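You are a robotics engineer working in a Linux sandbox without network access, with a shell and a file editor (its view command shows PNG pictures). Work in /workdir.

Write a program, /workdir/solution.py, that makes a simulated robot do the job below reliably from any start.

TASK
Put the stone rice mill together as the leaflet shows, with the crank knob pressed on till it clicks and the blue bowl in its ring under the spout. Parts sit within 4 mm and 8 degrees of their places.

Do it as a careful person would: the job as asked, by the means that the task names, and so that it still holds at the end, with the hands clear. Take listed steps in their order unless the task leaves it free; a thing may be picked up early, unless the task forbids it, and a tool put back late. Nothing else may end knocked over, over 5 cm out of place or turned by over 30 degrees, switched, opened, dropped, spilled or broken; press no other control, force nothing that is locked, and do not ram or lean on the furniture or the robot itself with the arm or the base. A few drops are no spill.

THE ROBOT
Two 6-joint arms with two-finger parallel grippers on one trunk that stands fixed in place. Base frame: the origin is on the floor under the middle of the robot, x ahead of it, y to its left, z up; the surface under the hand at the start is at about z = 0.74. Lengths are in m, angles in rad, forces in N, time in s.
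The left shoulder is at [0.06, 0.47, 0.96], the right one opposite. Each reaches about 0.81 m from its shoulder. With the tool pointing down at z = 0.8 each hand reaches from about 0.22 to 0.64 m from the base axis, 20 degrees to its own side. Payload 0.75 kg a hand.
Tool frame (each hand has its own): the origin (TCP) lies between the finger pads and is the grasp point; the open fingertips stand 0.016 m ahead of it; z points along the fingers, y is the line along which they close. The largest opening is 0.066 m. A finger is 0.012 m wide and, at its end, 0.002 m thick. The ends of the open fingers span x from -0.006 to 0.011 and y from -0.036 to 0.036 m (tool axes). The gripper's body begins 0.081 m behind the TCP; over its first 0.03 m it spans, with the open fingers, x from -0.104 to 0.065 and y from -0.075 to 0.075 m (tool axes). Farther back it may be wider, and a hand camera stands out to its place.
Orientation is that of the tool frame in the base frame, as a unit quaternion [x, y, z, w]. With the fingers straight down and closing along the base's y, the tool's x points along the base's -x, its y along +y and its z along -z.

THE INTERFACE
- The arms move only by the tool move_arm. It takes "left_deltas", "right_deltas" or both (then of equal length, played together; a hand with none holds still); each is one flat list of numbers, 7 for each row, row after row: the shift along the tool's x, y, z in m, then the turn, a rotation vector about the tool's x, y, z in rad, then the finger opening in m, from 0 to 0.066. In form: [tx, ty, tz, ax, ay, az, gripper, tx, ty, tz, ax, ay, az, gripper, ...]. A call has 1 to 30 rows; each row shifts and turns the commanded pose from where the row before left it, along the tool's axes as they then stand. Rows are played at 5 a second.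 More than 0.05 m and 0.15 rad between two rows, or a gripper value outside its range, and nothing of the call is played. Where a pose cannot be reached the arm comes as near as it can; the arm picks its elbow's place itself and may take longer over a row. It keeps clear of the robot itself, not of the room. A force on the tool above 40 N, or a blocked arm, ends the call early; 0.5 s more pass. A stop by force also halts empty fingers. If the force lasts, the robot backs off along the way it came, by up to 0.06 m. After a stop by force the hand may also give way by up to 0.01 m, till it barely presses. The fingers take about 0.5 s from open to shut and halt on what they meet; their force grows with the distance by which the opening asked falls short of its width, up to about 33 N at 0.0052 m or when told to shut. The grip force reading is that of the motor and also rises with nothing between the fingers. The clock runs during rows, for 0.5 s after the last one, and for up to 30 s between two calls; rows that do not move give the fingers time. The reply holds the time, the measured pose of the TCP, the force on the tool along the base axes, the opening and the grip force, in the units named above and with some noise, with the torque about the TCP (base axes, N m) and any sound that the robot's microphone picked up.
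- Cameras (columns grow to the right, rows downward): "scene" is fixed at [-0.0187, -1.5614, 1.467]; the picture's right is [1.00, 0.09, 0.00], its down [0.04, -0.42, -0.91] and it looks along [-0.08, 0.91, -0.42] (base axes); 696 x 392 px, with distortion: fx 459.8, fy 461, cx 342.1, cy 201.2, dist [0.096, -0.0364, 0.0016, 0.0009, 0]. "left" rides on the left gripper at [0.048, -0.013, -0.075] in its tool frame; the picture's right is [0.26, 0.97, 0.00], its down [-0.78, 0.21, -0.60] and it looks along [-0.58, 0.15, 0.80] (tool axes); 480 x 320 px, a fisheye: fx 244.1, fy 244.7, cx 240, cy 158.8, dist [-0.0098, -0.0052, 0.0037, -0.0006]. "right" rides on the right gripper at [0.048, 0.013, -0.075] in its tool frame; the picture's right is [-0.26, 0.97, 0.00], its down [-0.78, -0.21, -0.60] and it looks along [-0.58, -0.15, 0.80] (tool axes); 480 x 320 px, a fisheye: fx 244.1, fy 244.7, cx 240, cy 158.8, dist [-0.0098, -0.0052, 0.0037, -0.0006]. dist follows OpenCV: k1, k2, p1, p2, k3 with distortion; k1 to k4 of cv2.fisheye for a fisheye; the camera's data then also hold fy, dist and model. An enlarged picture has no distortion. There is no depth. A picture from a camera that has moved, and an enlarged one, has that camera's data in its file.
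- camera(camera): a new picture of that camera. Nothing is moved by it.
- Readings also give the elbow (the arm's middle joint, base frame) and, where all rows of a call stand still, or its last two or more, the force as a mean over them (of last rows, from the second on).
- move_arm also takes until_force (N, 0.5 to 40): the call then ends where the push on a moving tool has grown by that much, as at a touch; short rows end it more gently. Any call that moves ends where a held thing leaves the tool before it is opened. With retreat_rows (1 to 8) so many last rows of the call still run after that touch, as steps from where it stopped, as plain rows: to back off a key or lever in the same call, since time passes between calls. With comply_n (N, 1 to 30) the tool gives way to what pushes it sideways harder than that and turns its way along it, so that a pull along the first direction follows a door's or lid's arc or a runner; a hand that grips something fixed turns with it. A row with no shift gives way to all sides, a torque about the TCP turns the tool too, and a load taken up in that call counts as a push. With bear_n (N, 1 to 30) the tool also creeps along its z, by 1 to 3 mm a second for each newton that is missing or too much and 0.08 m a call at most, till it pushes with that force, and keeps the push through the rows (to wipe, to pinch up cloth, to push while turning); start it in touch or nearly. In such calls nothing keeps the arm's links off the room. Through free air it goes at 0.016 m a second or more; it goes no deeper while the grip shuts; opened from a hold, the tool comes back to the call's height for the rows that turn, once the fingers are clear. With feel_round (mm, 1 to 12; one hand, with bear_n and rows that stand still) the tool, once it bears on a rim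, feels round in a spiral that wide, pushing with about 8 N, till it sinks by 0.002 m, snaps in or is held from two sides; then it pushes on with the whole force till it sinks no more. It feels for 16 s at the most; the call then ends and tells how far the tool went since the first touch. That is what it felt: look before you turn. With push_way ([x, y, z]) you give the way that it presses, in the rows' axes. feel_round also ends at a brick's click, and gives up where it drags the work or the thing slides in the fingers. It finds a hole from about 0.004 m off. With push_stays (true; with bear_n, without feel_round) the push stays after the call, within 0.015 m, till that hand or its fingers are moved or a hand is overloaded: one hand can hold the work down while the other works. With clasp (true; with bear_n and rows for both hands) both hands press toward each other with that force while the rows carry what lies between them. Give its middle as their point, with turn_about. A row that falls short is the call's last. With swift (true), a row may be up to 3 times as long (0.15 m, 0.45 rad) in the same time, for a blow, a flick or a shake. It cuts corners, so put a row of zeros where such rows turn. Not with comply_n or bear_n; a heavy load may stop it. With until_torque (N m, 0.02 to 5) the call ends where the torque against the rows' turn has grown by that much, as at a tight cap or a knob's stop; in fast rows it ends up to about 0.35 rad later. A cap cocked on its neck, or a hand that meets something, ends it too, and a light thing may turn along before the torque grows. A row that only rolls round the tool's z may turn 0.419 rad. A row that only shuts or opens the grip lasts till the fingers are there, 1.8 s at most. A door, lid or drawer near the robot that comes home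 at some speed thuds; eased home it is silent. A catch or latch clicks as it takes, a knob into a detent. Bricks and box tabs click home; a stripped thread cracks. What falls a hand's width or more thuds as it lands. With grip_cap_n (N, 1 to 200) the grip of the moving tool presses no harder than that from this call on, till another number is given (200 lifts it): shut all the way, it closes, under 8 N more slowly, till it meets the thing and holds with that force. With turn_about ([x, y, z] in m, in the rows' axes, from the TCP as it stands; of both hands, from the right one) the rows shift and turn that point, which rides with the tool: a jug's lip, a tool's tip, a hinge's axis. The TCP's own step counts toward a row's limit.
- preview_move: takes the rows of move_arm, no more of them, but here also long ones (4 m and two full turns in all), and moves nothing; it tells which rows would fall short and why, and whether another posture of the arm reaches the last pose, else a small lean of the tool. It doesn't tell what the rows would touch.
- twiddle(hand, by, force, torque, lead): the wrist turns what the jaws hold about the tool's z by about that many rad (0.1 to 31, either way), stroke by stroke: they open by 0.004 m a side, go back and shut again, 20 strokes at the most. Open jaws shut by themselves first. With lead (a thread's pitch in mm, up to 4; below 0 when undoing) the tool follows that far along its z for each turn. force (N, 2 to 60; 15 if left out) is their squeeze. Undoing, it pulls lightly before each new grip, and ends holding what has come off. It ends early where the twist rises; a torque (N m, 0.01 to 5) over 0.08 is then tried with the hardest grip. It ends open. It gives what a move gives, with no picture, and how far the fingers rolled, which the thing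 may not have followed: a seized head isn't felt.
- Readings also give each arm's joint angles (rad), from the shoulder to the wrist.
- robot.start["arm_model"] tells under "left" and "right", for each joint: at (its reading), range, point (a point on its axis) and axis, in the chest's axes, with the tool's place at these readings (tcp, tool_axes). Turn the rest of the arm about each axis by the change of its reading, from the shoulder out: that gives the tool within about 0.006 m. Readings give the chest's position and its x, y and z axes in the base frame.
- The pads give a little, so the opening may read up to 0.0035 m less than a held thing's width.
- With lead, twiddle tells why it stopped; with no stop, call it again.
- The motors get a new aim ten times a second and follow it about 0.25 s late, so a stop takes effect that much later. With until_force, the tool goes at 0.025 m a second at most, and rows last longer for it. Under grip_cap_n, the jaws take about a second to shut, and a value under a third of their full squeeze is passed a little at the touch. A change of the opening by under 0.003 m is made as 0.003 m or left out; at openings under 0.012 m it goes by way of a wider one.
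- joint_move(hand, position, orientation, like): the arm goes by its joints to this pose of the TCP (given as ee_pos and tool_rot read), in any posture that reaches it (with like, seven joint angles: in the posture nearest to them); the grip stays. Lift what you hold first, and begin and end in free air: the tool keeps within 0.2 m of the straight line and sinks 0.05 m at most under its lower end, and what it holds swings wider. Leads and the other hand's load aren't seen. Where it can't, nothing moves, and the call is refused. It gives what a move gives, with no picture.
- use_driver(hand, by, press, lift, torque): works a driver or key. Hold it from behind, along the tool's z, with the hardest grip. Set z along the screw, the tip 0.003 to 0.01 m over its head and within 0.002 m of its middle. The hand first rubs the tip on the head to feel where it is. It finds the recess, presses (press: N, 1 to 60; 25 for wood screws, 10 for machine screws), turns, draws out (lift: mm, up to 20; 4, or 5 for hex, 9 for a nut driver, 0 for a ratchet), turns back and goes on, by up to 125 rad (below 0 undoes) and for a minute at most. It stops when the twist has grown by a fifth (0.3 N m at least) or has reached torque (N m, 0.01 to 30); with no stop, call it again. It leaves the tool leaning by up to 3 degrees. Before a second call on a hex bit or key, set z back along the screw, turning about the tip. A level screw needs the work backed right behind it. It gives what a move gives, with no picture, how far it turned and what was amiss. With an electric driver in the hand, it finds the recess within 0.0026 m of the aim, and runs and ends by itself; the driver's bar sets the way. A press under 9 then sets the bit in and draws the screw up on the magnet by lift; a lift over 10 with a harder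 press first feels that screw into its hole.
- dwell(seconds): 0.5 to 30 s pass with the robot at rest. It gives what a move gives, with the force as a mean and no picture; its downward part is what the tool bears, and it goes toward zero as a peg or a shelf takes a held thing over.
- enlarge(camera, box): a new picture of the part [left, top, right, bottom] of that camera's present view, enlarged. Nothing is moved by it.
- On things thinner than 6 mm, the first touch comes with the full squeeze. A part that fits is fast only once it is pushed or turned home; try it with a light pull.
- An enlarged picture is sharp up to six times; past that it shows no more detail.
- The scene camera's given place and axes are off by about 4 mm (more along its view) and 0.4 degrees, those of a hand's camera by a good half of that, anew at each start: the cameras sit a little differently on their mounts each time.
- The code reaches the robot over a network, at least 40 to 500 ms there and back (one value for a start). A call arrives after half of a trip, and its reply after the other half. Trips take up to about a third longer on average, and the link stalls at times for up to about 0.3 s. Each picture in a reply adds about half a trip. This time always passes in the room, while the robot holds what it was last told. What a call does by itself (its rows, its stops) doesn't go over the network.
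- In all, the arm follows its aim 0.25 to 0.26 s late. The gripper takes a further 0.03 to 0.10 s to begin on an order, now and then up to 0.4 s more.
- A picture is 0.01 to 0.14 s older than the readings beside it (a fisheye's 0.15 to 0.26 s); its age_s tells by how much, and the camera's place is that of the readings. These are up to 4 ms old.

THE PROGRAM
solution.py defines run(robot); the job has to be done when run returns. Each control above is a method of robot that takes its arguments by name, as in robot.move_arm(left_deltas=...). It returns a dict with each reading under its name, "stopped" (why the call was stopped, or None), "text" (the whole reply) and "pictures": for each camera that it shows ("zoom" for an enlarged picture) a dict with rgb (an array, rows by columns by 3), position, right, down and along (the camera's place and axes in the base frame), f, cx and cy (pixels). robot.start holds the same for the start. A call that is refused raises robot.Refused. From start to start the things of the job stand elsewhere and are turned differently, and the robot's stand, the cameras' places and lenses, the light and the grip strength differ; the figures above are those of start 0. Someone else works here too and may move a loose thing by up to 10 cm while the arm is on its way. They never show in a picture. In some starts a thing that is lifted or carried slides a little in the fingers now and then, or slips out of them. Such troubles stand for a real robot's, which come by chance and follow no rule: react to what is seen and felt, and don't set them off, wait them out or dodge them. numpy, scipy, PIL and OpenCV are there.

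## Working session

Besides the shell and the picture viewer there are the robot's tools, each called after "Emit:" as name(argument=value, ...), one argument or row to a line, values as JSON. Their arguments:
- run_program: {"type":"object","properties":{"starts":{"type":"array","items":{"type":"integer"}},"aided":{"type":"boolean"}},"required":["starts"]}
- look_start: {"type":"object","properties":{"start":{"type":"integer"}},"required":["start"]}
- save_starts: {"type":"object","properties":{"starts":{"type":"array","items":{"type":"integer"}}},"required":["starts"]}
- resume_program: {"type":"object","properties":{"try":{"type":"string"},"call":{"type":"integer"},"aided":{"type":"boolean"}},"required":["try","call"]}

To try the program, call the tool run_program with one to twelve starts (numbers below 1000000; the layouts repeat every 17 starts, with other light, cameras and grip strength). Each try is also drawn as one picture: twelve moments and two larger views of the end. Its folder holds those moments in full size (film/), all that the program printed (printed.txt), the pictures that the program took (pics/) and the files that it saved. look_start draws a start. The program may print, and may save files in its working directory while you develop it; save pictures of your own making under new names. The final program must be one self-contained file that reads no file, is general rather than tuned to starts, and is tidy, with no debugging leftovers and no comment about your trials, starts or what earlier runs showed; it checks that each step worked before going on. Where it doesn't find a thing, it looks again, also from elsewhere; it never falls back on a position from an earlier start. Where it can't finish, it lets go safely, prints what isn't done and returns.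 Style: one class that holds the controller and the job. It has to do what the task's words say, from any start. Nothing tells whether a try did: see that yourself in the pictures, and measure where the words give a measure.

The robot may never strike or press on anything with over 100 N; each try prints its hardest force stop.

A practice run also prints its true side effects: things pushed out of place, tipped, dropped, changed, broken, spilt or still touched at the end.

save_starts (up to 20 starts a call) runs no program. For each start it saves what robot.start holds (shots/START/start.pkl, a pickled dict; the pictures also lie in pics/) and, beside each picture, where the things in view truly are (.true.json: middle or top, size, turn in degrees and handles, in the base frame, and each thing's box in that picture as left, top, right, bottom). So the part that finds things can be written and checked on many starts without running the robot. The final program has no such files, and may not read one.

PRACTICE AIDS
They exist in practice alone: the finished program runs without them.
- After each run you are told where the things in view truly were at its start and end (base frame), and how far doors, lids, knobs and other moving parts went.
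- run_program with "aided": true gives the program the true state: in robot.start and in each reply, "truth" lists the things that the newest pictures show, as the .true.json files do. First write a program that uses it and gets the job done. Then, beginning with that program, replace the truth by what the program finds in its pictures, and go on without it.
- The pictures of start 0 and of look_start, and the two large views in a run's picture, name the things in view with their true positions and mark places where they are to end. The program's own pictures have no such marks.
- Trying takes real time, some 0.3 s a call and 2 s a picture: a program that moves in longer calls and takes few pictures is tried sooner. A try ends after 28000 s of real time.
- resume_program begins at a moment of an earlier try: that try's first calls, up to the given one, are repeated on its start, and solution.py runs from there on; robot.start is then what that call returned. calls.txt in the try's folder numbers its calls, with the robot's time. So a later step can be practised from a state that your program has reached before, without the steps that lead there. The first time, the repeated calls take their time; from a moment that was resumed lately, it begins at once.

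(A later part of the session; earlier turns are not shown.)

```bash
cd /workdir && cat hooks.py exp5.py exp6.py fv.py dev.py truth_dev.py; ls runs; ls start0/pics; cat t16.py
```

```text
# ======================= DEV HOOKS =======================
import pickle, time as _time, traceback, os
_log=open('log.txt','w')
def LOG(*a):
    with np.printoptions(precision=2,suppress=True,linewidth=200): print(*a,file=_log,flush=True)
def pack(v):
    d=dict(vars(v));d['image']=cv2.imencode('.jpg',np.clip(v.image-12+.5,0,255).astype(np.uint8),[cv2.IMWRITE_JPEG_QUALITY,97,cv2.IMWRITE_JPEG_SAMPLING_FACTOR,cv2.IMWRITE_JPEG_SAMPLING_FACTOR_444])[1];d['directions']={};d['colours']=None;return d
DEV=Record(views=[],calls=0,steps=[],depth=0,fits=[],m=None)
class Spy:
    def __init__(s,r): s.r=r;s.start=r.start;s.Refused=r.Refused
    def __getattr__(s,n):
        def call(**k):
            DEV.calls+=1
            out=getattr(s.r,n)(**k)
            if out.get('stopped'): LOG('  STOP',out['stopped'])
            for line in out.get('text','').split('\n'):
                if any(w in line.lower() for w in('sound','click','thud','heard','short','cannot','could not')): LOG('  TEXT',line[:200])
            if 'truth' in out: DEV.truth=out['truth']
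            return out
        return call
def lite(b): return Record(name=getattr(b,'name','mill'),pose=b.pose,match=getattr(b,'match',0),seen=getattr(b,'seen',0))
def snapshot(m,tag):
    d={k:v for k,v in vars(m).items() if k not in('robot','lens','readings')}
    d['parts']={n:{k:getattr(p,k) for k in('pose','score','in_hand','seated')} for n,p in m.parts.items()};d['held']={h:p and p.name for h,p in m.held.items()}
    for k in('table','mill','board','leaflet'): d[k]=d[k].pose
    d['lens']={h:{**{k:l[k] for k in('cx','cy','f')},'rgb':np.zeros((320,480,0))} for h,l in m.lens.items()};d['readings']={k:v for k,v in m.readings.items() if k not in('pictures','truth')}
    pickle.dump(d,open('state_%03d.pkl'%DEV.calls,'wb'));LOG('SNAP',DEV.calls,tag)
def restore(robot,d,calls):
    m=MillAssembler.__new__(MillAssembler);vars(m).update(d);m.robot=robot;DEV.calls=calls
    m.parts={p.name:p for p in leaflet_parts()}
    for n,p in m.parts.items(): vars(p).update(d['parts'][n])
    m.held={h:m.parts.get(n) for h,n in d['held'].items()}
    m.table=Record(shape=[block((150,1000),(-1000,1000),(-40,0))],pose=d['table']);m.mill=Record(shape=MILL,pose=d['mill']);m.board=Record(shape=BOARD,pose=d['board']);m.leaflet=Record(shape=LEAFLET,pose=d['leaflet'])
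    return m
def trace(name,before=None,after=None):
    f=getattr(MillAssembler,name)
    def g(m,*a,**k):
        if before: before(m,*a,**k)
        t=_time.process_time()
        try: r=f(m,*a,**k)
        except RuntimeError as e:
            if not hasattr(e,'told'): e.told=1;LOG('  RAISE',name,e)
            raise
        DEV.cpu=_time.process_time()-t
        if after: after(m,r,*a,**k)
        return r
    setattr(MillAssembler,name,g)
def pstr(p): return '%s %.2f %s t%.0f y%.0f'%(p.name,p.score,(middle_of(p)*1e3).round(1),np.arccos(np.clip(p.pose[2,2],-1,1))/DEG,heading(p.pose[:3,2 if abs(p.pose[2,2])<.7 else 0])/DEG) if p.pose is not None else p.name+' none'
def tstr(T): return '%.0f%s'%(np.arccos(-T[2,2])/DEG,'^' if T[2,0]>.02 else '')
def a_look(m,v,*a): v.call=DEV.calls;DEV.views.append(pack(v))
def a_step(m,e,h,w,*a):
    DEV.steps.append(dict(call=DEV.calls,hand=h,want=w,tool=m.tool(h),aim=m.aimed(h),t=m.readings['time'],force=m.readings[h+'_ft_force'],held=m.held[h] and m.held[h].name))
    R=spin(Z,-heading(origin(w)-SHOULDER[h]));g=gap(m.tool(h),m.aimed(h))
    LOG('    s%d z%.1f err'%(DEV.calls,w[2,3]*1e3),(rotate(R,e[3:])*1e3).round(1),(rotate(R,e[:3])/DEG).round(1),'aim',(rotate(R,g[3:])*1e3).round(1),'F',rotate(R,np.array(m.readings[h+'_ft_force'])).round(0))
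_fit=fit
def fit(loose,views,*a,**k):
    _fit(loose,views,*a,**k);DEV.fit=([lite(b) for b,_ in loose],[v.call for v in views if hasattr(v,'call')])
def b_load(m,h,*a): DEV.ih=m.held[h].in_hand
def a_load(m,r,h,views,*tg):
    p=m.held[h];DEV.fits.append(DEV.fit);g=gap(DEV.ih,p.in_hand)
    LOG('  load#%d %s match %.2f/%d slid'%(len(DEV.fits)-1,p.name,p.match,p.seen),(g[3:]*1e3).round(1),(g[:3]/DEG).round(1),'sd',(np.sqrt(np.diag(p.doubt))[3:]*1e3).round(1),'tilt %.1f'%(np.arccos(min(1,p.pose[2,2]))/DEG),*[x for t in tg for x in('| tgt %.2f/%d'%(t.match,t.seen),((apply(t.pose,p.mouth)-apply(t.source.pose,p.mouth))*1e3).round(1),'rel',((origin(p.pose)-apply(t.pose,p.mouth))*1e3).round(1))],'cpu %.1f'%DEV.cpu)
def a_refresh(m,r,h,p): DEV.fits.append(([lite(p)],[DEV.views[-1]['call']]));LOG('  refresh#%d'%(len(DEV.fits)-1),pstr(p),'cpu %.1f'%DEV.cpu)
_identify=identify
def identify(part,view,*a):
    t=_time.process_time();b=_identify(part,view,*a)
    if b.score>0: DEV.fits.append(([lite(b)],[view.call]));LOG('    identify#%d'%(len(DEV.fits)-1),pstr(b),'cpu %.1f'%(_time.process_time()-t))
    return b
trace('look',None,a_look);trace('step_to',None,a_step);trace('sight_load',b_load,a_load);trace('refresh',None,a_refresh)
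trace('calibrate',None,lambda m,r:LOG('calibrated',DEV.calls,origin(m.mill.pose)*1e3,heading(m.mill.pose[:3,0])/DEG,'cpu %.0f'%DEV.cpu))
trace('find_board',None,lambda m,r:LOG('board',DEV.calls,origin(m.board.pose)*1e3,heading(m.board.pose[:3,0])/DEG,'cpu %.0f'%DEV.cpu))
trace('scan',lambda m,h,t,s:LOG('  scan',DEV.calls,h,t));trace('survey',None,lambda m,r:LOG('surveyed',DEV.calls,'cpu %.0f'%DEV.cpu,*['\n   '+pstr(p) for p in m.parts.values()]))
trace('plan',lambda m,p:snapshot(m,p.name),lambda m,r,p:LOG('PLAN',p.name,r.hold.hand,'cost %.1f'%r.cost,tstr(r.hold.tool),'seat' if r.place.seat else origin(r.place.poses[0]),'t=%.0f cpu %.1f'%(m.readings['time'],DEV.cpu)))
trace('set_fingers',None,lambda m,r,h,o:LOG('  fingers',DEV.calls,'%.1f -> %.1f  %.0fN'%(o*1e3,m.width(h)*1e3,m.readings[h+'_finger_force'])))
trace('press_down',lambda m,*a:LOG('  press'),lambda m,r,*a:LOG('  pressed to',r))
trace('insert',lambda m,h,o:LOG(' insert',DEV.calls,tstr(o.tool),joints(h,o.tool)));trace('set_down',lambda m,h,o:LOG(' set_down',DEV.calls,tstr(o.tool)))
trace('watch',None,lambda m,r,h,t:LOG('  watch',r,'%.2f'%norm(origin(m.camera_on(other(h),m.tool(other(h))))-t)))
for n in('travel','lower','check_grip','sight_seat','pick'): trace(n)
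def dump(): pickle.dump(dict(views=DEV.views,steps=DEV.steps,fits=DEV.fits),open('data.pkl','wb'))
def run(robot):
    m=MillAssembler(Spy(robot));LOG('can read workdir:',os.path.exists('/workdir/src'),os.getcwd(),os.cpu_count())
    try:
        m.calibrate();m.find_board();m.survey()
        for p in m.parts.values(): m.assemble(p)
    except Exception: LOG(traceback.format_exc())
    snapshot(m,'end');dump()
def run(robot):
    m=MillAssembler(Spy(robot));m.park('left');m.park('right');h='right';R=[];rng=np.random.default_rng(1);F=spin(Z,.55)
    def rec(tag,goal,tip):
        r=m.readings;R.append(dict(tag=tag,t=r['time'],aim=m.aim[h]@tip,read=m.read_pose(h)@tip,goal=goal@tip))
    def pose(r,z,tilt): return shift(SHOULDER[h]*[1,1,0]+[0,0,z])@spin(Z,.55)@shift([r,0,0])@spin(Y,np.pi-tilt*DEG)
    for rep,(r,z,tilt) in enumerate([(.615,.95,28),(.54,.93,5),(.66,.97,42),(.59,.96,20)]):
      for S in 'abcde':
        goal=pose(r,z,tilt);tip=inverse(goal)@shift(origin(goal)-.04*Z)
        m.travel(h,shift([0,0,.045]+rng.normal(0,.002,3))@goal);aim=m.aimed(h);holds=0;tag=S+str(rep)
        e=gap(m.tool(h)@tip,goal@tip);aim=shift(e[3:]*[1,1,0]-.01*Z)@aim;m.play(h,[aim])
        for i in range(45):
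            T=m.tool(h);e=gap(T@tip,goal@tip);left=-e[5];p=origin(T@tip);w=apply(T,-HAND_LENGTH*Z)
            if left<-2*MM: break
            step=np.clip((left-6*MM)/2,(1 if S=='e' else 1.5)*MM,8*MM)
            l=rotate(inverse(F),e[3:])*[1,1,0];g=.7
            if S in'cde' and 0<left<3*MM and norm(l)>.35*MM and holds<8: step=0.2*MM;holds+=1
            share=np.array([1,{'a':0,'b':1,'c':0,'d':.5,'e':.5}[S],0])*(left<15*MM)
            bywrist=rotate(F,g*l*share);rest=rotate(F,g*l*(1-share))
            aim=twist(np.r_[.3*e[:3]*(left>4*MM),rest-step*Z],origin(aim@tip))@aim
            aim=twist(np.r_[np.cross(Z,bywrist)/(p-w)[2],0,0,0],apply(aim,-HAND_LENGTH*Z))@aim
            m.play(h,[aim]);rec(tag,goal,tip)
    pickle.dump(R,open('rec.pkl','wb'))
# python3 fv.py RUN id id ... [RUN id ...] : draws logged fits; vN = raw view of call N
from dev import *
G=load('abcde');globals().update(G);ims=[];L=[];size=400;cols=4
for a in sys.argv[1:]:
    if '=' in a: exec(a);continue
    if 'start' in a: D=pickle.load(open('runs/%s/data.pkl'%a,'rb'));V={v['call']:v for v in D['views']};run=a[9:];continue
    bodies,calls=([],[int(a[1:])]) if a[0]=='v' else D['fits'][int(a)]
    B=[Record(shape=SHAPES.get(b.name,MILL),pose=b.pose) for b in bodies]
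    for c in calls: ims.append(draw(G,unpack(V[c]),B,S=1.3,spacing=6,gamma=.6));L.append('%s #%s c%d'%(run,a,c))
montage(ims,'/tmp/a.png',min(cols,len(ims)),(size,size),L)
import sys,pickle,numpy as np,cv2
sys.path.insert(0,'/workdir')
from mont import montage
np.set_printoptions(precision=2,suppress=True,linewidth=170)
def load(parts='abcdef'):
    import glob
    g={}
    exec(''.join(open(f).read() for f in sorted(glob.glob('/workdir/src/[%s]_*.py'%parts))),g);return g
def draw(g,view,bodies,S=1.0,others=(),gamma=0.75,cols=((0,255,0),(255,0,255),(0,255,255),(255,255,0)),spacing=5):
    img=np.clip(255*(np.clip(view.image-12,0,255)/255.)**gamma,0,255).astype(np.uint8)
    img=cv2.resize(img,None,fx=S,fy=S,interpolation=cv2.INTER_CUBIC)
    for k,b in enumerate(bodies):
        P,_=g['outline'](b,view,[o for o in (*bodies,*others) if o is not b],spacing)
        for p in g['project'](view,P):
            x,y=int(round((p[0]+.5)*S-.5)),int(round((p[1]+.5)*S-.5))
            if 0<=x<img.shape[1]-1 and 0<=y<img.shape[0]-1: img[y:y+(2 if S>1.2 else 1),x:x+(2 if S>1.2 else 1)]=cols[k%len(cols)]
    return img
def unpack(d):
    from types import SimpleNamespace as NS
    v=NS(**d);v.image=cv2.imdecode(d['image'],1).astype(np.float32)+12;v.directions={};v.colours=None;return v
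def datasets():
    import glob
    return {int(p.split('start')[1].split('/')[0]):p for p in sorted(glob.glob('/workdir/runs/00[89]_*/data.pkl'))}
def truth(start):
    from truth_dev import TRUTH
    return {t['name']:t for t in TRUTH[start%17]}
def shape_fit(G,make,par,items,fixed=(),rounds=((5,1.5),(4,1),(3,.7),(3,.6)),sig=(0.15,0.5),psig=2.0,keep=None):
    """items: (view, pose, others); make(par)->shape. every item's pose gives by sig (deg, mm)."""
    from types import SimpleNamespace as NS
    par=dict(par);keys=[k for k in par if k not in fixed];n=len(keys);P0=[T for _,T,_ in items];xp=np.zeros((len(items),6));g=NS(**G)
    pr=np.diag(1/np.r_[[sig[0]*g.DEG]*3,[sig[1]*g.MM]*3]**2)
    def raw(p,v,T,step):
        pcs=[pc for s in make(p) for pc in g.solid_rim(s,g.apply(g.inverse(T),g.origin(v.pose)),step)];P,Tn,N=(g.rotate(T,np.concatenate(c)) for c in zip(*pcs));return P+g.origin(T),Tn,N
    for L,s in rounds:
        data=[]
        for (v,T0,oth),x in zip(items,xp):
            c=g.apply(T0,make(par)[0].middle);T=g.twist(x,c)@T0;step=5.013*g.pixel_size(v,c);P,Tn,N=raw(par,v,T,step);ok=g.in_picture(v,g.project(v,P));eye=g.origin(v.pose)
            for b in(NS(shape=make(par),pose=T),*oth,*v.blockers): Q=P+3e-4*N;ok&=g.hit(b,Q,eye-Q)>1
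            if keep: ok&=keep(g.apply(g.inverse(T),P))
            if ok.sum()<3: data.append(None);continue
            uv=g.project(v,P[ok]);nr=g.unit(g.project(v,P[ok]+1e-4*Tn[ok])-uv)[:,::-1]*[1,-1];Js=np.zeros((ok.sum(),n))
            for j,k in enumerate(keys):
                for d in(1e-4,-1e-4):
                    P2=raw({**par,k:par[k]+d},v,T,step)[0]
                    if len(P2)==len(P): Js[:,j]=((g.project(v,P2[ok])-uv)*nr).sum(1)/d;break
            Js[abs(Js)>50]=0
            Jp=np.stack([((g.project(v,g.apply(g.twist(np.eye(6)[k]*1e-5,c),P[ok]))-uv)*nr).sum(1)/1e-5 for k in range(6)],1)
            data.append((Js,Jp,*g.nearby_edges(v,uv,nr,L)))
        xs=np.zeros(n);dp=0*xp
        for it in range(10):
            S=np.eye(n)/psig**2;gg=np.zeros(n);K=[];ws=[]
            for d,x,x0 in zip(data,dp,xp):
                if d is None: K.append(None);continue
                Js,Jp,off,st=d;l=np.minimum(st/.08,1)**2*np.exp(-.5*((off-(Js@xs+Jp@x)[:,None])/s)**2);t=l.sum(1)+1e-9;y=(l*off).sum(1)/t;w=t/(t+.08);ws.append(w.mean());w=w/(2*s)**2
                Hi=np.linalg.inv(Jp.T@(Jp*w[:,None])+pr);C=Js.T@(Jp*w[:,None]);gp=Jp.T@(w*y)-pr@x0;S+=Js.T@(Js*w[:,None])-C@Hi@C.T;gg+=Js.T@(w*y)-C@Hi@gp;K.append((Hi,C,gp))
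            xs=np.linalg.solve(S,gg);dp=np.array([np.zeros(6) if k is None else k[0]@(k[2]-k[1].T@xs) for k in K])
        for j,k in enumerate(keys): par[k]+=xs[j]
        xp=xp+dp
    print('fit',round(np.mean(ws),2),' '.join('%s=%.2f(%.2f)'%(k,par[k],s) for k,s in zip(keys,np.sqrt(np.diag(np.linalg.inv(S))))))
    return par,[g.twist(x,g.apply(T0,make(par)[0].middle))@T0 for x,T0 in zip(xp,P0)]
TRUTH=[[{'name': 'mill base', 'centre': [0.482, -0.097, 0.808], 'size': [0.325, 0.2, 0.112], 'yaw': -89.0, 'tilt': 0, 'foot_top_z': [0.752, 0.864]}, {'name': 'pivot peg', 'centre': [0.476, -0.524, 0.748], 'size': [0.016, 0.016, 0.046], 'yaw': -7.0, 'tilt': 90, 'foot_top_z': [0.737, 0.759]}, {'name': 'bronze bush', 'centre': [0.401, -0.327, 0.761], 'size': [0.025, 0.025, 0.018], 'yaw': -45.0, 'tilt': 0, 'foot_top_z': [0.752, 0.77]}, {'name': 'top stone', 'centre': [0.43, 0.173, 0.782], 'size': [0.163, 0.128, 0.06], 'yaw': 87.0, 'tilt': 0, 'foot_top_z': [0.752, 0.812]}, {'name': 'crank pin', 'centre': [0.274, -0.318, 0.797], 'size': [0.024, 0.024, 0.091], 'yaw': 160.0, 'tilt': 0, 'foot_top_z': [0.752, 0.843]}, {'name': 'crank grip', 'centre': [0.323, 0.091, 0.779], 'size': [0.026, 0.026, 0.055], 'yaw': -126.0, 'tilt': 0, 'foot_top_z': [0.752, 0.807]}, {'name': 'rice hopper', 'centre': [0.516, -0.376, 0.785], 'size': [0.058, 0.058, 0.066], 'yaw': 49.0, 'tilt': 0, 'foot_top_z': [0.752, 0.818]}, {'name': 'small blue bowl', 'centre': [0.304, -0.102, 0.773], 'size': [0.09, 0.09, 0.043], 'yaw': -178.0, 'tilt': 0, 'foot_top_z': [0.752, 0.795]}, {'name': 'crank knob', 'centre': [0.311, 0.319, 0.762], 'size': [0.027, 0.027, 0.021], 'yaw': 133.0, 'tilt': 0, 'foot_top_z': [0.752, 0.773]}, {'name': 'mill board', 'centre': [0.441, -0.071, 0.753], 'size': [0.84, 0.36, 0.026], 'yaw': -89.0, 'tilt':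 0, 'foot_top_z': [0.74, 0.766]}], [{'name': 'mill base', 'centre': [0.487, -0.098, 0.808], 'size': [0.325, 0.2, 0.112], 'yaw': -91.0, 'tilt': 0, 'foot_top_z': [0.752, 0.864]}, {'name': 'pivot peg', 'centre': [0.289, -0.532, 0.748], 'size': [0.016, 0.016, 0.046], 'yaw': -174.0, 'tilt': 90, 'foot_top_z': [0.737, 0.759]}, {'name': 'bronze bush', 'centre': [0.455, -0.376, 0.761], 'size': [0.025, 0.025, 0.018], 'yaw': -82.0, 'tilt': 0, 'foot_top_z': [0.752, 0.77]}, {'name': 'top stone', 'centre': [0.498, 0.247, 0.782], 'size': [0.163, 0.128, 0.06], 'yaw': 74.0, 'tilt': 0, 'foot_top_z': [0.752, 0.812]}, {'name': 'crank pin', 'centre': [0.268, -0.451, 0.797], 'size': [0.024, 0.024, 0.091], 'yaw': 9.0, 'tilt': 0, 'foot_top_z': [0.752, 0.843]}, {'name': 'crank grip', 'centre': [0.38, 0.11, 0.779], 'si< truncated 10991 characters >], 'size': [0.025, 0.025, 0.018], 'yaw': 27.0, 'tilt': 0, 'foot_top_z': [0.752, 0.77]}, {'name': 'top stone', 'centre': [0.543, 0.427, 0.782], 'size': [0.163, 0.128, 0.06], 'yaw': 165.0, 'tilt': 0, 'foot_top_z': [0.752, 0.812]}, {'name': 'crank pin', 'centre': [0.586, -0.233, 0.797], 'size': [0.024, 0.024, 0.091], 'yaw': -7.0, 'tilt': 0, 'foot_top_z': [0.752, 0.843]}, {'name': 'crank grip', 'centre': [0.398, 0.361, 0.779], 'size': [0.026, 0.026, 0.055], 'yaw': 179.0, 'tilt': 0, 'foot_top_z': [0.752, 0.807]}, {'name': 'rice hopper', 'centre': [0.633, -0.141, 0.785], 'size': [0.058, 0.058, 0.066], 'yaw': -35.0, 'tilt': 0, 'foot_top_z': [0.752, 0.818]}, {'name': 'small blue bowl', 'centre': [0.315, -0.118, 0.773], 'size': [0.09, 0.09, 0.043], 'yaw': 2.0, 'tilt': 0, 'foot_top_z': [0.752, 0.795]}, {'name': 'crank knob', 'centre': [0.316, 0.256, 0.762], 'size': [0.027, 0.027, 0.021], 'yaw': -169.0, 'tilt': 0, 'foot_top_z': [0.752, 0.773]}, {'name': 'mill board',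 'centre': [0.484, 0.181, 0.753], 'size': [0.84, 0.36, 0.026], 'yaw': -89.0, 'tilt': 0, 'foot_top_z': [0.74, 0.766]}], [{'name': 'mill base', 'centre': [0.491, -0.099, 0.808], 'size': [0.325, 0.2, 0.112], 'yaw': -90.0, 'tilt': 0, 'foot_top_z': [0.752, 0.864]}, {'name': 'pivot peg', 'centre': [0.492, -0.459, 0.775], 'size': [0.016, 0.016, 0.046], 'yaw': -36.0, 'tilt': 0, 'foot_top_z': [0.752, 0.798]}, {'name': 'bronze bush', 'centre': [0.402, -0.388, 0.761], 'size': [0.025, 0.025, 0.018], 'yaw': 126.0, 'tilt': 0, 'foot_top_z': [0.752, 0.77]}, {'name': 'top stone', 'centre': [0.497, 0.211, 0.782], 'size': [0.163, 0.128, 0.06], 'yaw': 45.0, 'tilt': 0, 'foot_top_z': [0.752, 0.812]}, {'name': 'crank pin', 'centre': [0.453, -0.391, 0.797], 'size': [0.024, 0.024, 0.091], 'yaw': -86.0, 'tilt': 0, 'foot_top_z': [0.752, 0.843]}, {'name': 'crank grip', 'centre': [0.295, 0.057, 0.779], 'size': [0.026, 0.026, 0.055], 'yaw': 0.0, 'tilt': 0, 'foot_top_z': [0.752, 0.807]}, {'name': 'rice hopper', 'centre': [0.663, -0.427, 0.761], 'size': [0.058, 0.058, 0.066], 'yaw': -92.0, 'tilt': 74, 'foot_top_z': [0.721, 0.802]}, {'name': 'small blue bowl', 'centre': [0.309, -0.217, 0.773], 'size': [0.09, 0.09, 0.043], 'yaw': -177.0, 'tilt': 0, 'foot_top_z': [0.752, 0.795]}, {'name': 'crank knob', 'centre': [0.284, 0.227, 0.762], 'size': [0.027, 0.027, 0.021], 'yaw': -82.0, 'tilt': 0, 'foot_top_z': [0.752, 0.773]}, {'name': 'mill board', 'centre': [0.451, -0.072, 0.753], 'size': [0.84, 0.36, 0.026], 'yaw': -90.0, 'tilt': 0, 'foot_top_z': [0.74, 0.766]}], [{'name': 'mill base', 'centre': [0.492, -0.187, 0.808], 'size': [0.325, 0.2, 0.112], 'yaw': -88.0, 'tilt': 0, 'foot_top_z': [0.752, 0.864]}, {'name': 'pivot peg', 'centre': [0.244, -0.352, 0.748], 'size': [0.016, 0.016, 0.046], 'yaw': -76.0, 'tilt':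 90, 'foot_top_z': [0.738, 0.757]}, {'name': 'bronze bush', 'centre': [0.493, -0.471, 0.761], 'size': [0.025, 0.025, 0.018], 'yaw': 15.0, 'tilt': 0, 'foot_top_z': [0.752, 0.77]}, {'name': 'top stone', 'centre': [0.483, 0.109, 0.782], 'size': [0.163, 0.128, 0.06], 'yaw': -70.0, 'tilt': 0, 'foot_top_z': [0.752, 0.812]}, {'name': 'crank pin', 'centre': [0.395, -0.49, 0.797], 'size': [0.024, 0.024, 0.091], 'yaw': -46.0, 'tilt': 0, 'foot_top_z': [0.752, 0.843]}, {'name': 'crank grip', 'centre': [0.318, 0.107, 0.779], 'size': [0.026, 0.026, 0.055], 'yaw': 85.0, 'tilt': 0, 'foot_top_z': [0.752, 0.807]}, {'name': 'rice hopper', 'centre': [0.658, -0.275, 0.773], 'size': [0.058, 0.058, 0.066], 'yaw': -97.0, 'tilt': 0, 'foot_top_z': [0.74, 0.806]}, {'name': 'small blue bowl', 'centre': [0.475, -0.569, 0.773], 'size': [0.09, 0.09, 0.043], 'yaw': -4.0, 'tilt': 1, 'foot_top_z': [0.751, 0.796]}, {'name': 'crank knob', 'centre': [0.286, 0.24, 0.762], 'size': [0.027, 0.027, 0.021], 'yaw': 22.0, 'tilt': 0, 'foot_top_z': [0.752, 0.773]}, {'name': 'mill board', 'centre': [0.452, -0.16, 0.753], 'size': [0.84, 0.36, 0.026], 'yaw': -88.0, 'tilt': 0, 'foot_top_z': [0.74, 0.766]}], [{'name': 'mill base', 'centre': [0.544, -0.107, 0.808], 'size': [0.325, 0.2, 0.112], 'yaw': -90.0, 'tilt': 0, 'foot_top_z': [0.752, 0.864]}, {'name': 'pivot peg', 'centre': [0.521, -0.371, 0.775], 'size': [0.016, 0.016, 0.046], 'yaw': 101.0, 'tilt': 0, 'foot_top_z': [0.752, 0.798]}, {'name': 'bronze bush', 'centre': [0.394, -0.113, 0.761], 'size': [0.025, 0.025, 0.018], 'yaw': 50.0, 'tilt': 0, 'foot_top_z': [0.752, 0.77]}, {'name': 'top stone', 'centre': [0.579, 0.213, 0.782], 'size': [0.163, 0.128, 0.06], 'yaw': -34.0, 'tilt': 0, 'foot_top_z': [0.752, 0.812]}, {'name': 'crank pin', 'centre': [0.327, -0.363, 0.797],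 'size': [0.024, 0.024, 0.091], 'yaw': 124.0, 'tilt': 0, 'foot_top_z': [0.752, 0.843]}, {'name': 'crank grip', 'centre': [0.424, 0.116, 0.779], 'size': [0.026, 0.026, 0.055], 'yaw': 86.0, 'tilt': 0, 'foot_top_z': [0.752, 0.807]}, {'name': 'rice hopper', 'centre': [0.677, -0.343, 0.785], 'size': [0.058, 0.058, 0.066], 'yaw': 106.0, 'tilt': 0, 'foot_top_z': [0.752, 0.818]}, {'name': 'small blue bowl', 'centre': [0.353, -0.25, 0.773], 'size': [0.09, 0.09, 0.043], 'yaw': 126.0, 'tilt': 0, 'foot_top_z': [0.752, 0.795]}, {'name': 'crank knob', 'centre': [0.437, 0.241, 0.762], 'size': [0.027, 0.027, 0.021], 'yaw': 150.0, 'tilt': 0, 'foot_top_z': [0.752, 0.773]}, {'name': 'mill board', 'centre': [0.504, -0.079, 0.753], 'size': [0.84, 0.36, 0.026], 'yaw': -90.0, 'tilt': 0, 'foot_top_z': [0.74, 0.766]}], [{'name': 'mill base', 'centre': [0.541, 0.001, 0.808], 'size': [0.325, 0.2, 0.112], 'yaw': -90.0, 'tilt': 0, 'foot_top_z': [0.752, 0.864]}, {'name': 'pivot peg', 'centre': [0.377, -0.421, 0.748], 'size': [0.016, 0.016, 0.046], 'yaw': -175.0, 'tilt': 90, 'foot_top_z': [0.737, 0.759]}, {'name': 'bronze bush', 'centre': [0.46, -0.361, 0.761], 'size': [0.025, 0.025, 0.018], 'yaw': 28.0, 'tilt': 0, 'foot_top_z': [0.752, 0.77]}, {'name': 'top stone', 'centre': [0.507, 0.321, 0.782], 'size': [0.163, 0.128, 0.06], 'yaw': -76.0, 'tilt': 0, 'foot_top_z': [0.752, 0.812]}, {'name': 'crank pin', 'centre': [0.469, -0.293, 0.797], 'size': [0.024, 0.024, 0.091], 'yaw': 65.0, 'tilt': 0, 'foot_top_z': [0.752, 0.843]}, {'name': 'crank grip', 'centre': [0.406, 0.192, 0.779], 'size': [0.026, 0.026, 0.055], 'yaw': -109.0, 'tilt': 0, 'foot_top_z': [0.752, 0.807]}, {'name': 'rice hopper', 'centre': [0.701, -0.304, 0.773], 'size': [0.058, 0.058, 0.066], 'yaw': -114.0, 'tilt': 0, 'foot_top_z': [0.74, 0.806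]}, {'name': 'small blue bowl', 'centre': [0.324, 0.05, 0.773], 'size': [0.09, 0.09, 0.043], 'yaw': -146.0, 'tilt': 0, 'foot_top_z': [0.752, 0.795]}, {'name': 'crank knob', 'centre': [0.328, 0.38, 0.762], 'size': [0.027, 0.027, 0.021], 'yaw': -33.0, 'tilt': 0, 'foot_top_z': [0.752, 0.773]}, {'name': 'mill board', 'centre': [0.501, 0.028, 0.753], 'size': [0.84, 0.36, 0.026], 'yaw': -90.0, 'tilt': 0, 'foot_top_z': [0.74, 0.766]}], [{'name': 'mill base', 'centre': [0.591, 0.001, 0.808], 'size': [0.325, 0.2, 0.112], 'yaw': -90.0, 'tilt': 0, 'foot_top_z': [0.752, 0.864]}, {'name': 'pivot peg', 'centre': [0.395, -0.364, 0.775], 'size': [0.016, 0.016, 0.046], 'yaw': -23.0, 'tilt': 0, 'foot_top_z': [0.752, 0.798]}, {'name': 'bronze bush', 'centre': [0.391, -0.126, 0.761], 'size': [0.025, 0.025, 0.018], 'yaw': 107.0, 'tilt': 0, 'foot_top_z': [0.752, 0.77]}, {'name': 'top stone', 'centre': [0.612, 0.316, 0.782], 'size': [0.163, 0.128, 0.06], 'yaw': -75.0, 'tilt': 0, 'foot_top_z': [0.752, 0.812]}, {'name': 'crank pin', 'centre': [0.568, -0.23, 0.797], 'size': [0.024, 0.024, 0.091], 'yaw': 180.0, 'tilt': 0, 'foot_top_z': [0.752, 0.843]}, {'name': 'crank grip', 'centre': [0.488, 0.213, 0.779], 'size': [0.026, 0.026, 0.055], 'yaw': 42.0, 'tilt': 0, 'foot_top_z': [0.752, 0.807]}, {'name': 'rice hopper', 'centre': [0.729, -0.29, 0.785], 'size': [0.058, 0.058, 0.066], 'yaw': -84.0, 'tilt': 0, 'foot_top_z': [0.752, 0.818]}, {'name': 'small blue bowl', 'centre': [0.393, -0.022, 0.773], 'size': [0.09, 0.09, 0.043], 'yaw': 131.0, 'tilt': 0, 'foot_top_z': [0.752, 0.795]}, {'name': 'crank knob', 'centre': [0.46, 0.341, 0.762], 'size': [0.027, 0.027, 0.021], 'yaw': 100.0, 'tilt': 0, 'foot_top_z': [0.752, 0.773]}, {'name': 'mill board', 'centre': [0.551, 0.028, 0.753], 'size': [0.84, 0.36, 0.026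], 'yaw': -90.0, 'tilt': 0, 'foot_top_z': [0.74, 0.766]}], [{'name': 'mill base', 'centre': [0.496, 0.222, 0.808], 'size': [0.325, 0.2, 0.112], 'yaw': -89.0, 'tilt': 0, 'foot_top_z': [0.752, 0.864]}, {'name': 'pivot peg', 'centre': [0.294, -0.199, 0.748], 'size': [0.016, 0.016, 0.046], 'yaw': -179.0, 'tilt': 90, 'foot_top_z': [0.737, 0.759]}, {'name': 'bronze bush', 'centre': [0.354, -0.058, 0.761], 'size': [0.025, 0.025, 0.018], 'yaw': 178.0, 'tilt': 0, 'foot_top_z': [0.752, 0.77]}, {'name': 'top stone', 'centre': [0.538, 0.52, 0.782], 'size': [0.163, 0.128, 0.06], 'yaw': -128.0, 'tilt': 0, 'foot_top_z': [0.752, 0.812]}, {'name': 'crank pin', 'centre': [0.295, 0.072, 0.797], 'size': [0.024, 0.024, 0.091], 'yaw': 132.0, 'tilt': 0, 'foot_top_z': [0.752, 0.843]}, {'name': 'crank grip', 'centre': [0.391, 0.505, 0.779], 'size': [0.026, 0.026, 0.055], 'yaw': 57.0, 'tilt': 0, 'foot_top_z': [0.752, 0.807]}, {'name': 'rice hopper', 'centre': [0.578, 0.006, 0.785], 'size': [0.058, 0.058, 0.066], 'yaw': 31.0, 'tilt': 0, 'foot_top_z': [0.752, 0.818]}, {'name': 'small blue bowl', 'centre': [0.325, 0.195, 0.773], 'size': [0.09, 0.09, 0.043], 'yaw': 67.0, 'tilt': 0, 'foot_top_z': [0.752, 0.795]}, {'name': 'crank knob', 'centre': [0.236, 0.298, 0.75], 'size': [0.027, 0.027, 0.021], 'yaw': -32.0, 'tilt': 180, 'foot_top_z': [0.74, 0.761]}, {'name': 'mill board', 'centre': [0.456, 0.248, 0.753], 'size': [0.84, 0.36, 0.026], 'yaw': -89.0, 'tilt': 0, 'foot_top_z': [0.74, 0.766]}], [{'name': 'mill base', 'centre': [0.546, -0.073, 0.808], 'size': [0.325, 0.2, 0.112], 'yaw': -89.0, 'tilt': 0, 'foot_top_z': [0.752, 0.864]}, {'name': 'pivot peg', 'centre': [0.538, -0.348, 0.775], 'size': [0.016, 0.016, 0.046], 'yaw': 172.0, 'tilt': 0, 'foot_top_z': [0.752, 0.798]}, {'name': 'bronze bush', 'centre':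 [0.492, -0.304, 0.761], 'size': [0.025, 0.025, 0.018], 'yaw': -12.0, 'tilt': 0, 'foot_top_z': [0.752, 0.77]}, {'name': 'top stone', 'centre': [0.566, 0.244, 0.782], 'size': [0.163, 0.128, 0.06], 'yaw': -28.0, 'tilt': 0, 'foot_top_z': [0.752, 0.812]}, {'name': 'crank pin', 'centre': [0.366, -0.412, 0.797], 'size': [0.024, 0.024, 0.091], 'yaw': -8.0, 'tilt': 0, 'foot_top_z': [0.752, 0.843]}, {'name': 'crank grip', 'centre': [0.417, 0.216, 0.779], 'size': [0.026, 0.026, 0.055], 'yaw': 101.0, 'tilt': 0, 'foot_top_z': [0.752, 0.807]}, {'name': 'rice hopper', 'centre': [0.715, -0.294, 0.773], 'size': [0.058, 0.058, 0.066], 'yaw': 26.0, 'tilt': 0, 'foot_top_z': [0.74, 0.806]}, {'name': 'small blue bowl', 'centre': [0.371, -0.274, 0.773], 'size': [0.09, 0.09, 0.043], 'yaw': 16.0, 'tilt': 0, 'foot_top_z': [0.752, 0.795]}, {'name': 'crank knob', 'centre': [0.403, 0.332, 0.762], 'size': [0.027, 0.027, 0.021], 'yaw': 54.0, 'tilt': 0, 'foot_top_z': [0.752, 0.773]}, {'name': 'mill board', 'centre': [0.506, -0.047, 0.753], 'size': [0.84, 0.36, 0.026], 'yaw': -89.0, 'tilt': 0, 'foot_top_z': [0.74, 0.766]}]]
STARTS=[[0.2882, 0.0123, 1.0399, 0.311, -0.2798, 1.0974], [0.2874, -0.0149, 1.0174, 0.382, -0.3385, 1.0747], [0.2763, 0.0833, 1.0548, 0.3212, -0.1461, 1.0201], [0.2863, 0.0353, 1.066, 0.3681, -0.3253, 1.0763], [0.3453, 0.0708, 1.0179, 0.3522, -0.2246, 1.0448], [0.346, 0.0659, 1.0176, 0.339, -0.2444, 1.0995], [0.2752, 0.0862, 1.0698, 0.3168, -0.1561, 1.0835], [0.3458, 0.067, 1.0183, 0.395, -0.232, 1.0196], [0.2871, -0.0094, 1.0167, 0.3397, -0.315, 1.1071], [0.3221, 0.1462, 1.0562, 0.2613, -0.1232, 1.0756], [0.3508, 0.0218, 1.0169, 0.3603, -0.4347, 1.0795], [0.2874, -0.0148, 1.017, 0.3747, -0.4674, 1.0514], [0.3413, 0.089, 1.0181, 0.3369, -0.2459, 1.058], [0.3438, 0.0786, 1.0178, 0.3006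, -0.186, 1.0808], [0.3209, 0.1478, 1.0193, 0.3532, -0.2223, 1.0638], [0.2723, 0.2271, 1.1384, 0.3471, -0.06, 1.0175], [0.3504, 0.0383, 1.0176, 0.3645, -0.3239, 1.1205]]
002_start0
003_start0
004_start0
005_start0
005_start4
006_start0
007_start0
008_start0
009_start10
009_start15
009_start2
009_start23
009_start24
009_start28
009_start30
009_start4
009_start5
009_start9
010_start12
010_start3
010_start6
011_start12
011_start3
012_start0
012_start12
012_start3
013_start12
014_start0
014_start12
014_start3
000_left.json
000_left.png
000_right.json
000_right.png
000_scene.json
000_scene.png
from dev import *
import time
G=load('abcde');globals().update(G)
NAMES={'peg':'pivot peg','bush':'bronze bush','stone':'top stone','pin':'crank pin','grip':'crank grip','knob':'crank knob','hopper':'rice hopper','bowl':'small blue bowl'}
H=dict(peg=46,bush=18,stone=60,pin=91,grip=55,knob=21,hopper=66,bowl=43)
def world(s):
    tr=truth(s);m=tr['mill base'];mill=Record(shape=MILL,pose=shift([*m['centre'][:2],0.752])@spin(Z,m['yaw']*DEG)@shift([-0.0575,0,0]))
    b=tr['mill board'];board=Record(shape=BOARD,pose=shift([*b['centre'][:2],.752])@spin(Z,b['yaw']*DEG))
    parts={p.name:p for p in leaflet_parts()}
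    for n,p in parts.items():
        t=tr[NAMES[n]];tilt=t['tilt'] if t['tilt']>5 else 0;rest=min(p.rests,key=lambda r:abs(np.arccos(r[2,2])/DEG-tilt))
        c=np.array(t['centre']);c[2]=.752 if supported(c*[1,1,0]+.752*Z,[board]) else .74
        if n=='hopper' and tilt: t=dict(t,yaw=-90)
        p.pose=shift(c)@spin(Z,(t['yaw']-90*(tilt>0))*DEG)@rest@shift([-0.0175*(n=='stone'),0,0])
    return mill,board,parts
if __name__=='__main__':
  for s in map(int,sys.argv[1:]):
    mill,board,parts=world(s);table=Record(shape=[block((150,1000),(-1000,1000),(-40,0))],pose=shift(.74*Z));txt=''
    for n,p in parts.items():
        par=mill if p.parent=='mill' else parts[p.parent];seat=shift(apply(par.pose,p.mouth)-p.depth*Z)@spin(Z,heading(-mill.pose[:3,0]))
        yaws=wrap(np.arange(0,360,15 if p.round else 5)*DEG)
        goal=Record(poses=seat@spin(Z,yaws),costs=0*yaws if p.round else 0.6*abs(yaws)+0.8*(yaws!=0),lift=p.depth+.03,seat=True,floor=0.0)
        txt+='\n  %-6s'%n
        for leg in range(4):
            bodies=[mill,board,Record(shape=LEAFLET,pose=board.pose)]+[q for q in parts.values() if q is not p];t=time.time()
            pl=plan_carry(p,[resting_place(p,p.pose),goal],[table]+bodies)
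            if pl is None or pl.cost>2*CARRY_COST+1: pl=plan_carry(p,[resting_place(p,p.pose),*free_places(p,board,bodies),goal],[table]+bodies)
            if pl is None: txt+=' NONE';break
            h=pl.hold;g=inverse(h.pose)@h.tool;d=best_hold(h.hand,p,pl.place,g,[table]+bodies)
            f=lambda T:'%.0f°%s j4 %.1f'%(np.arccos(-T[2,2])/DEG,'^' if T[2,0]>.02 else '',joints(h.hand,T)[3])
            txt+=' | %s %.1f [%s o%.0f]>[%s %s] %.0fs'%(h.hand[0],pl.cost,f(h.tool),h.opening/MM,f(d.tool),('yaw%.0f'%(heading((inverse(seat)@d.pose)[:3,0])/DEG) if n=='stone' else '') if pl.place.seat else '%s t%.0f'%(origin(d.pose)[:2],np.arccos(d.pose[2,2])/DEG),time.time()-t)
            p.pose=d.pose
            if pl.place.seat: break
        p.pose=seat
    print(s,txt,flush=True)
```

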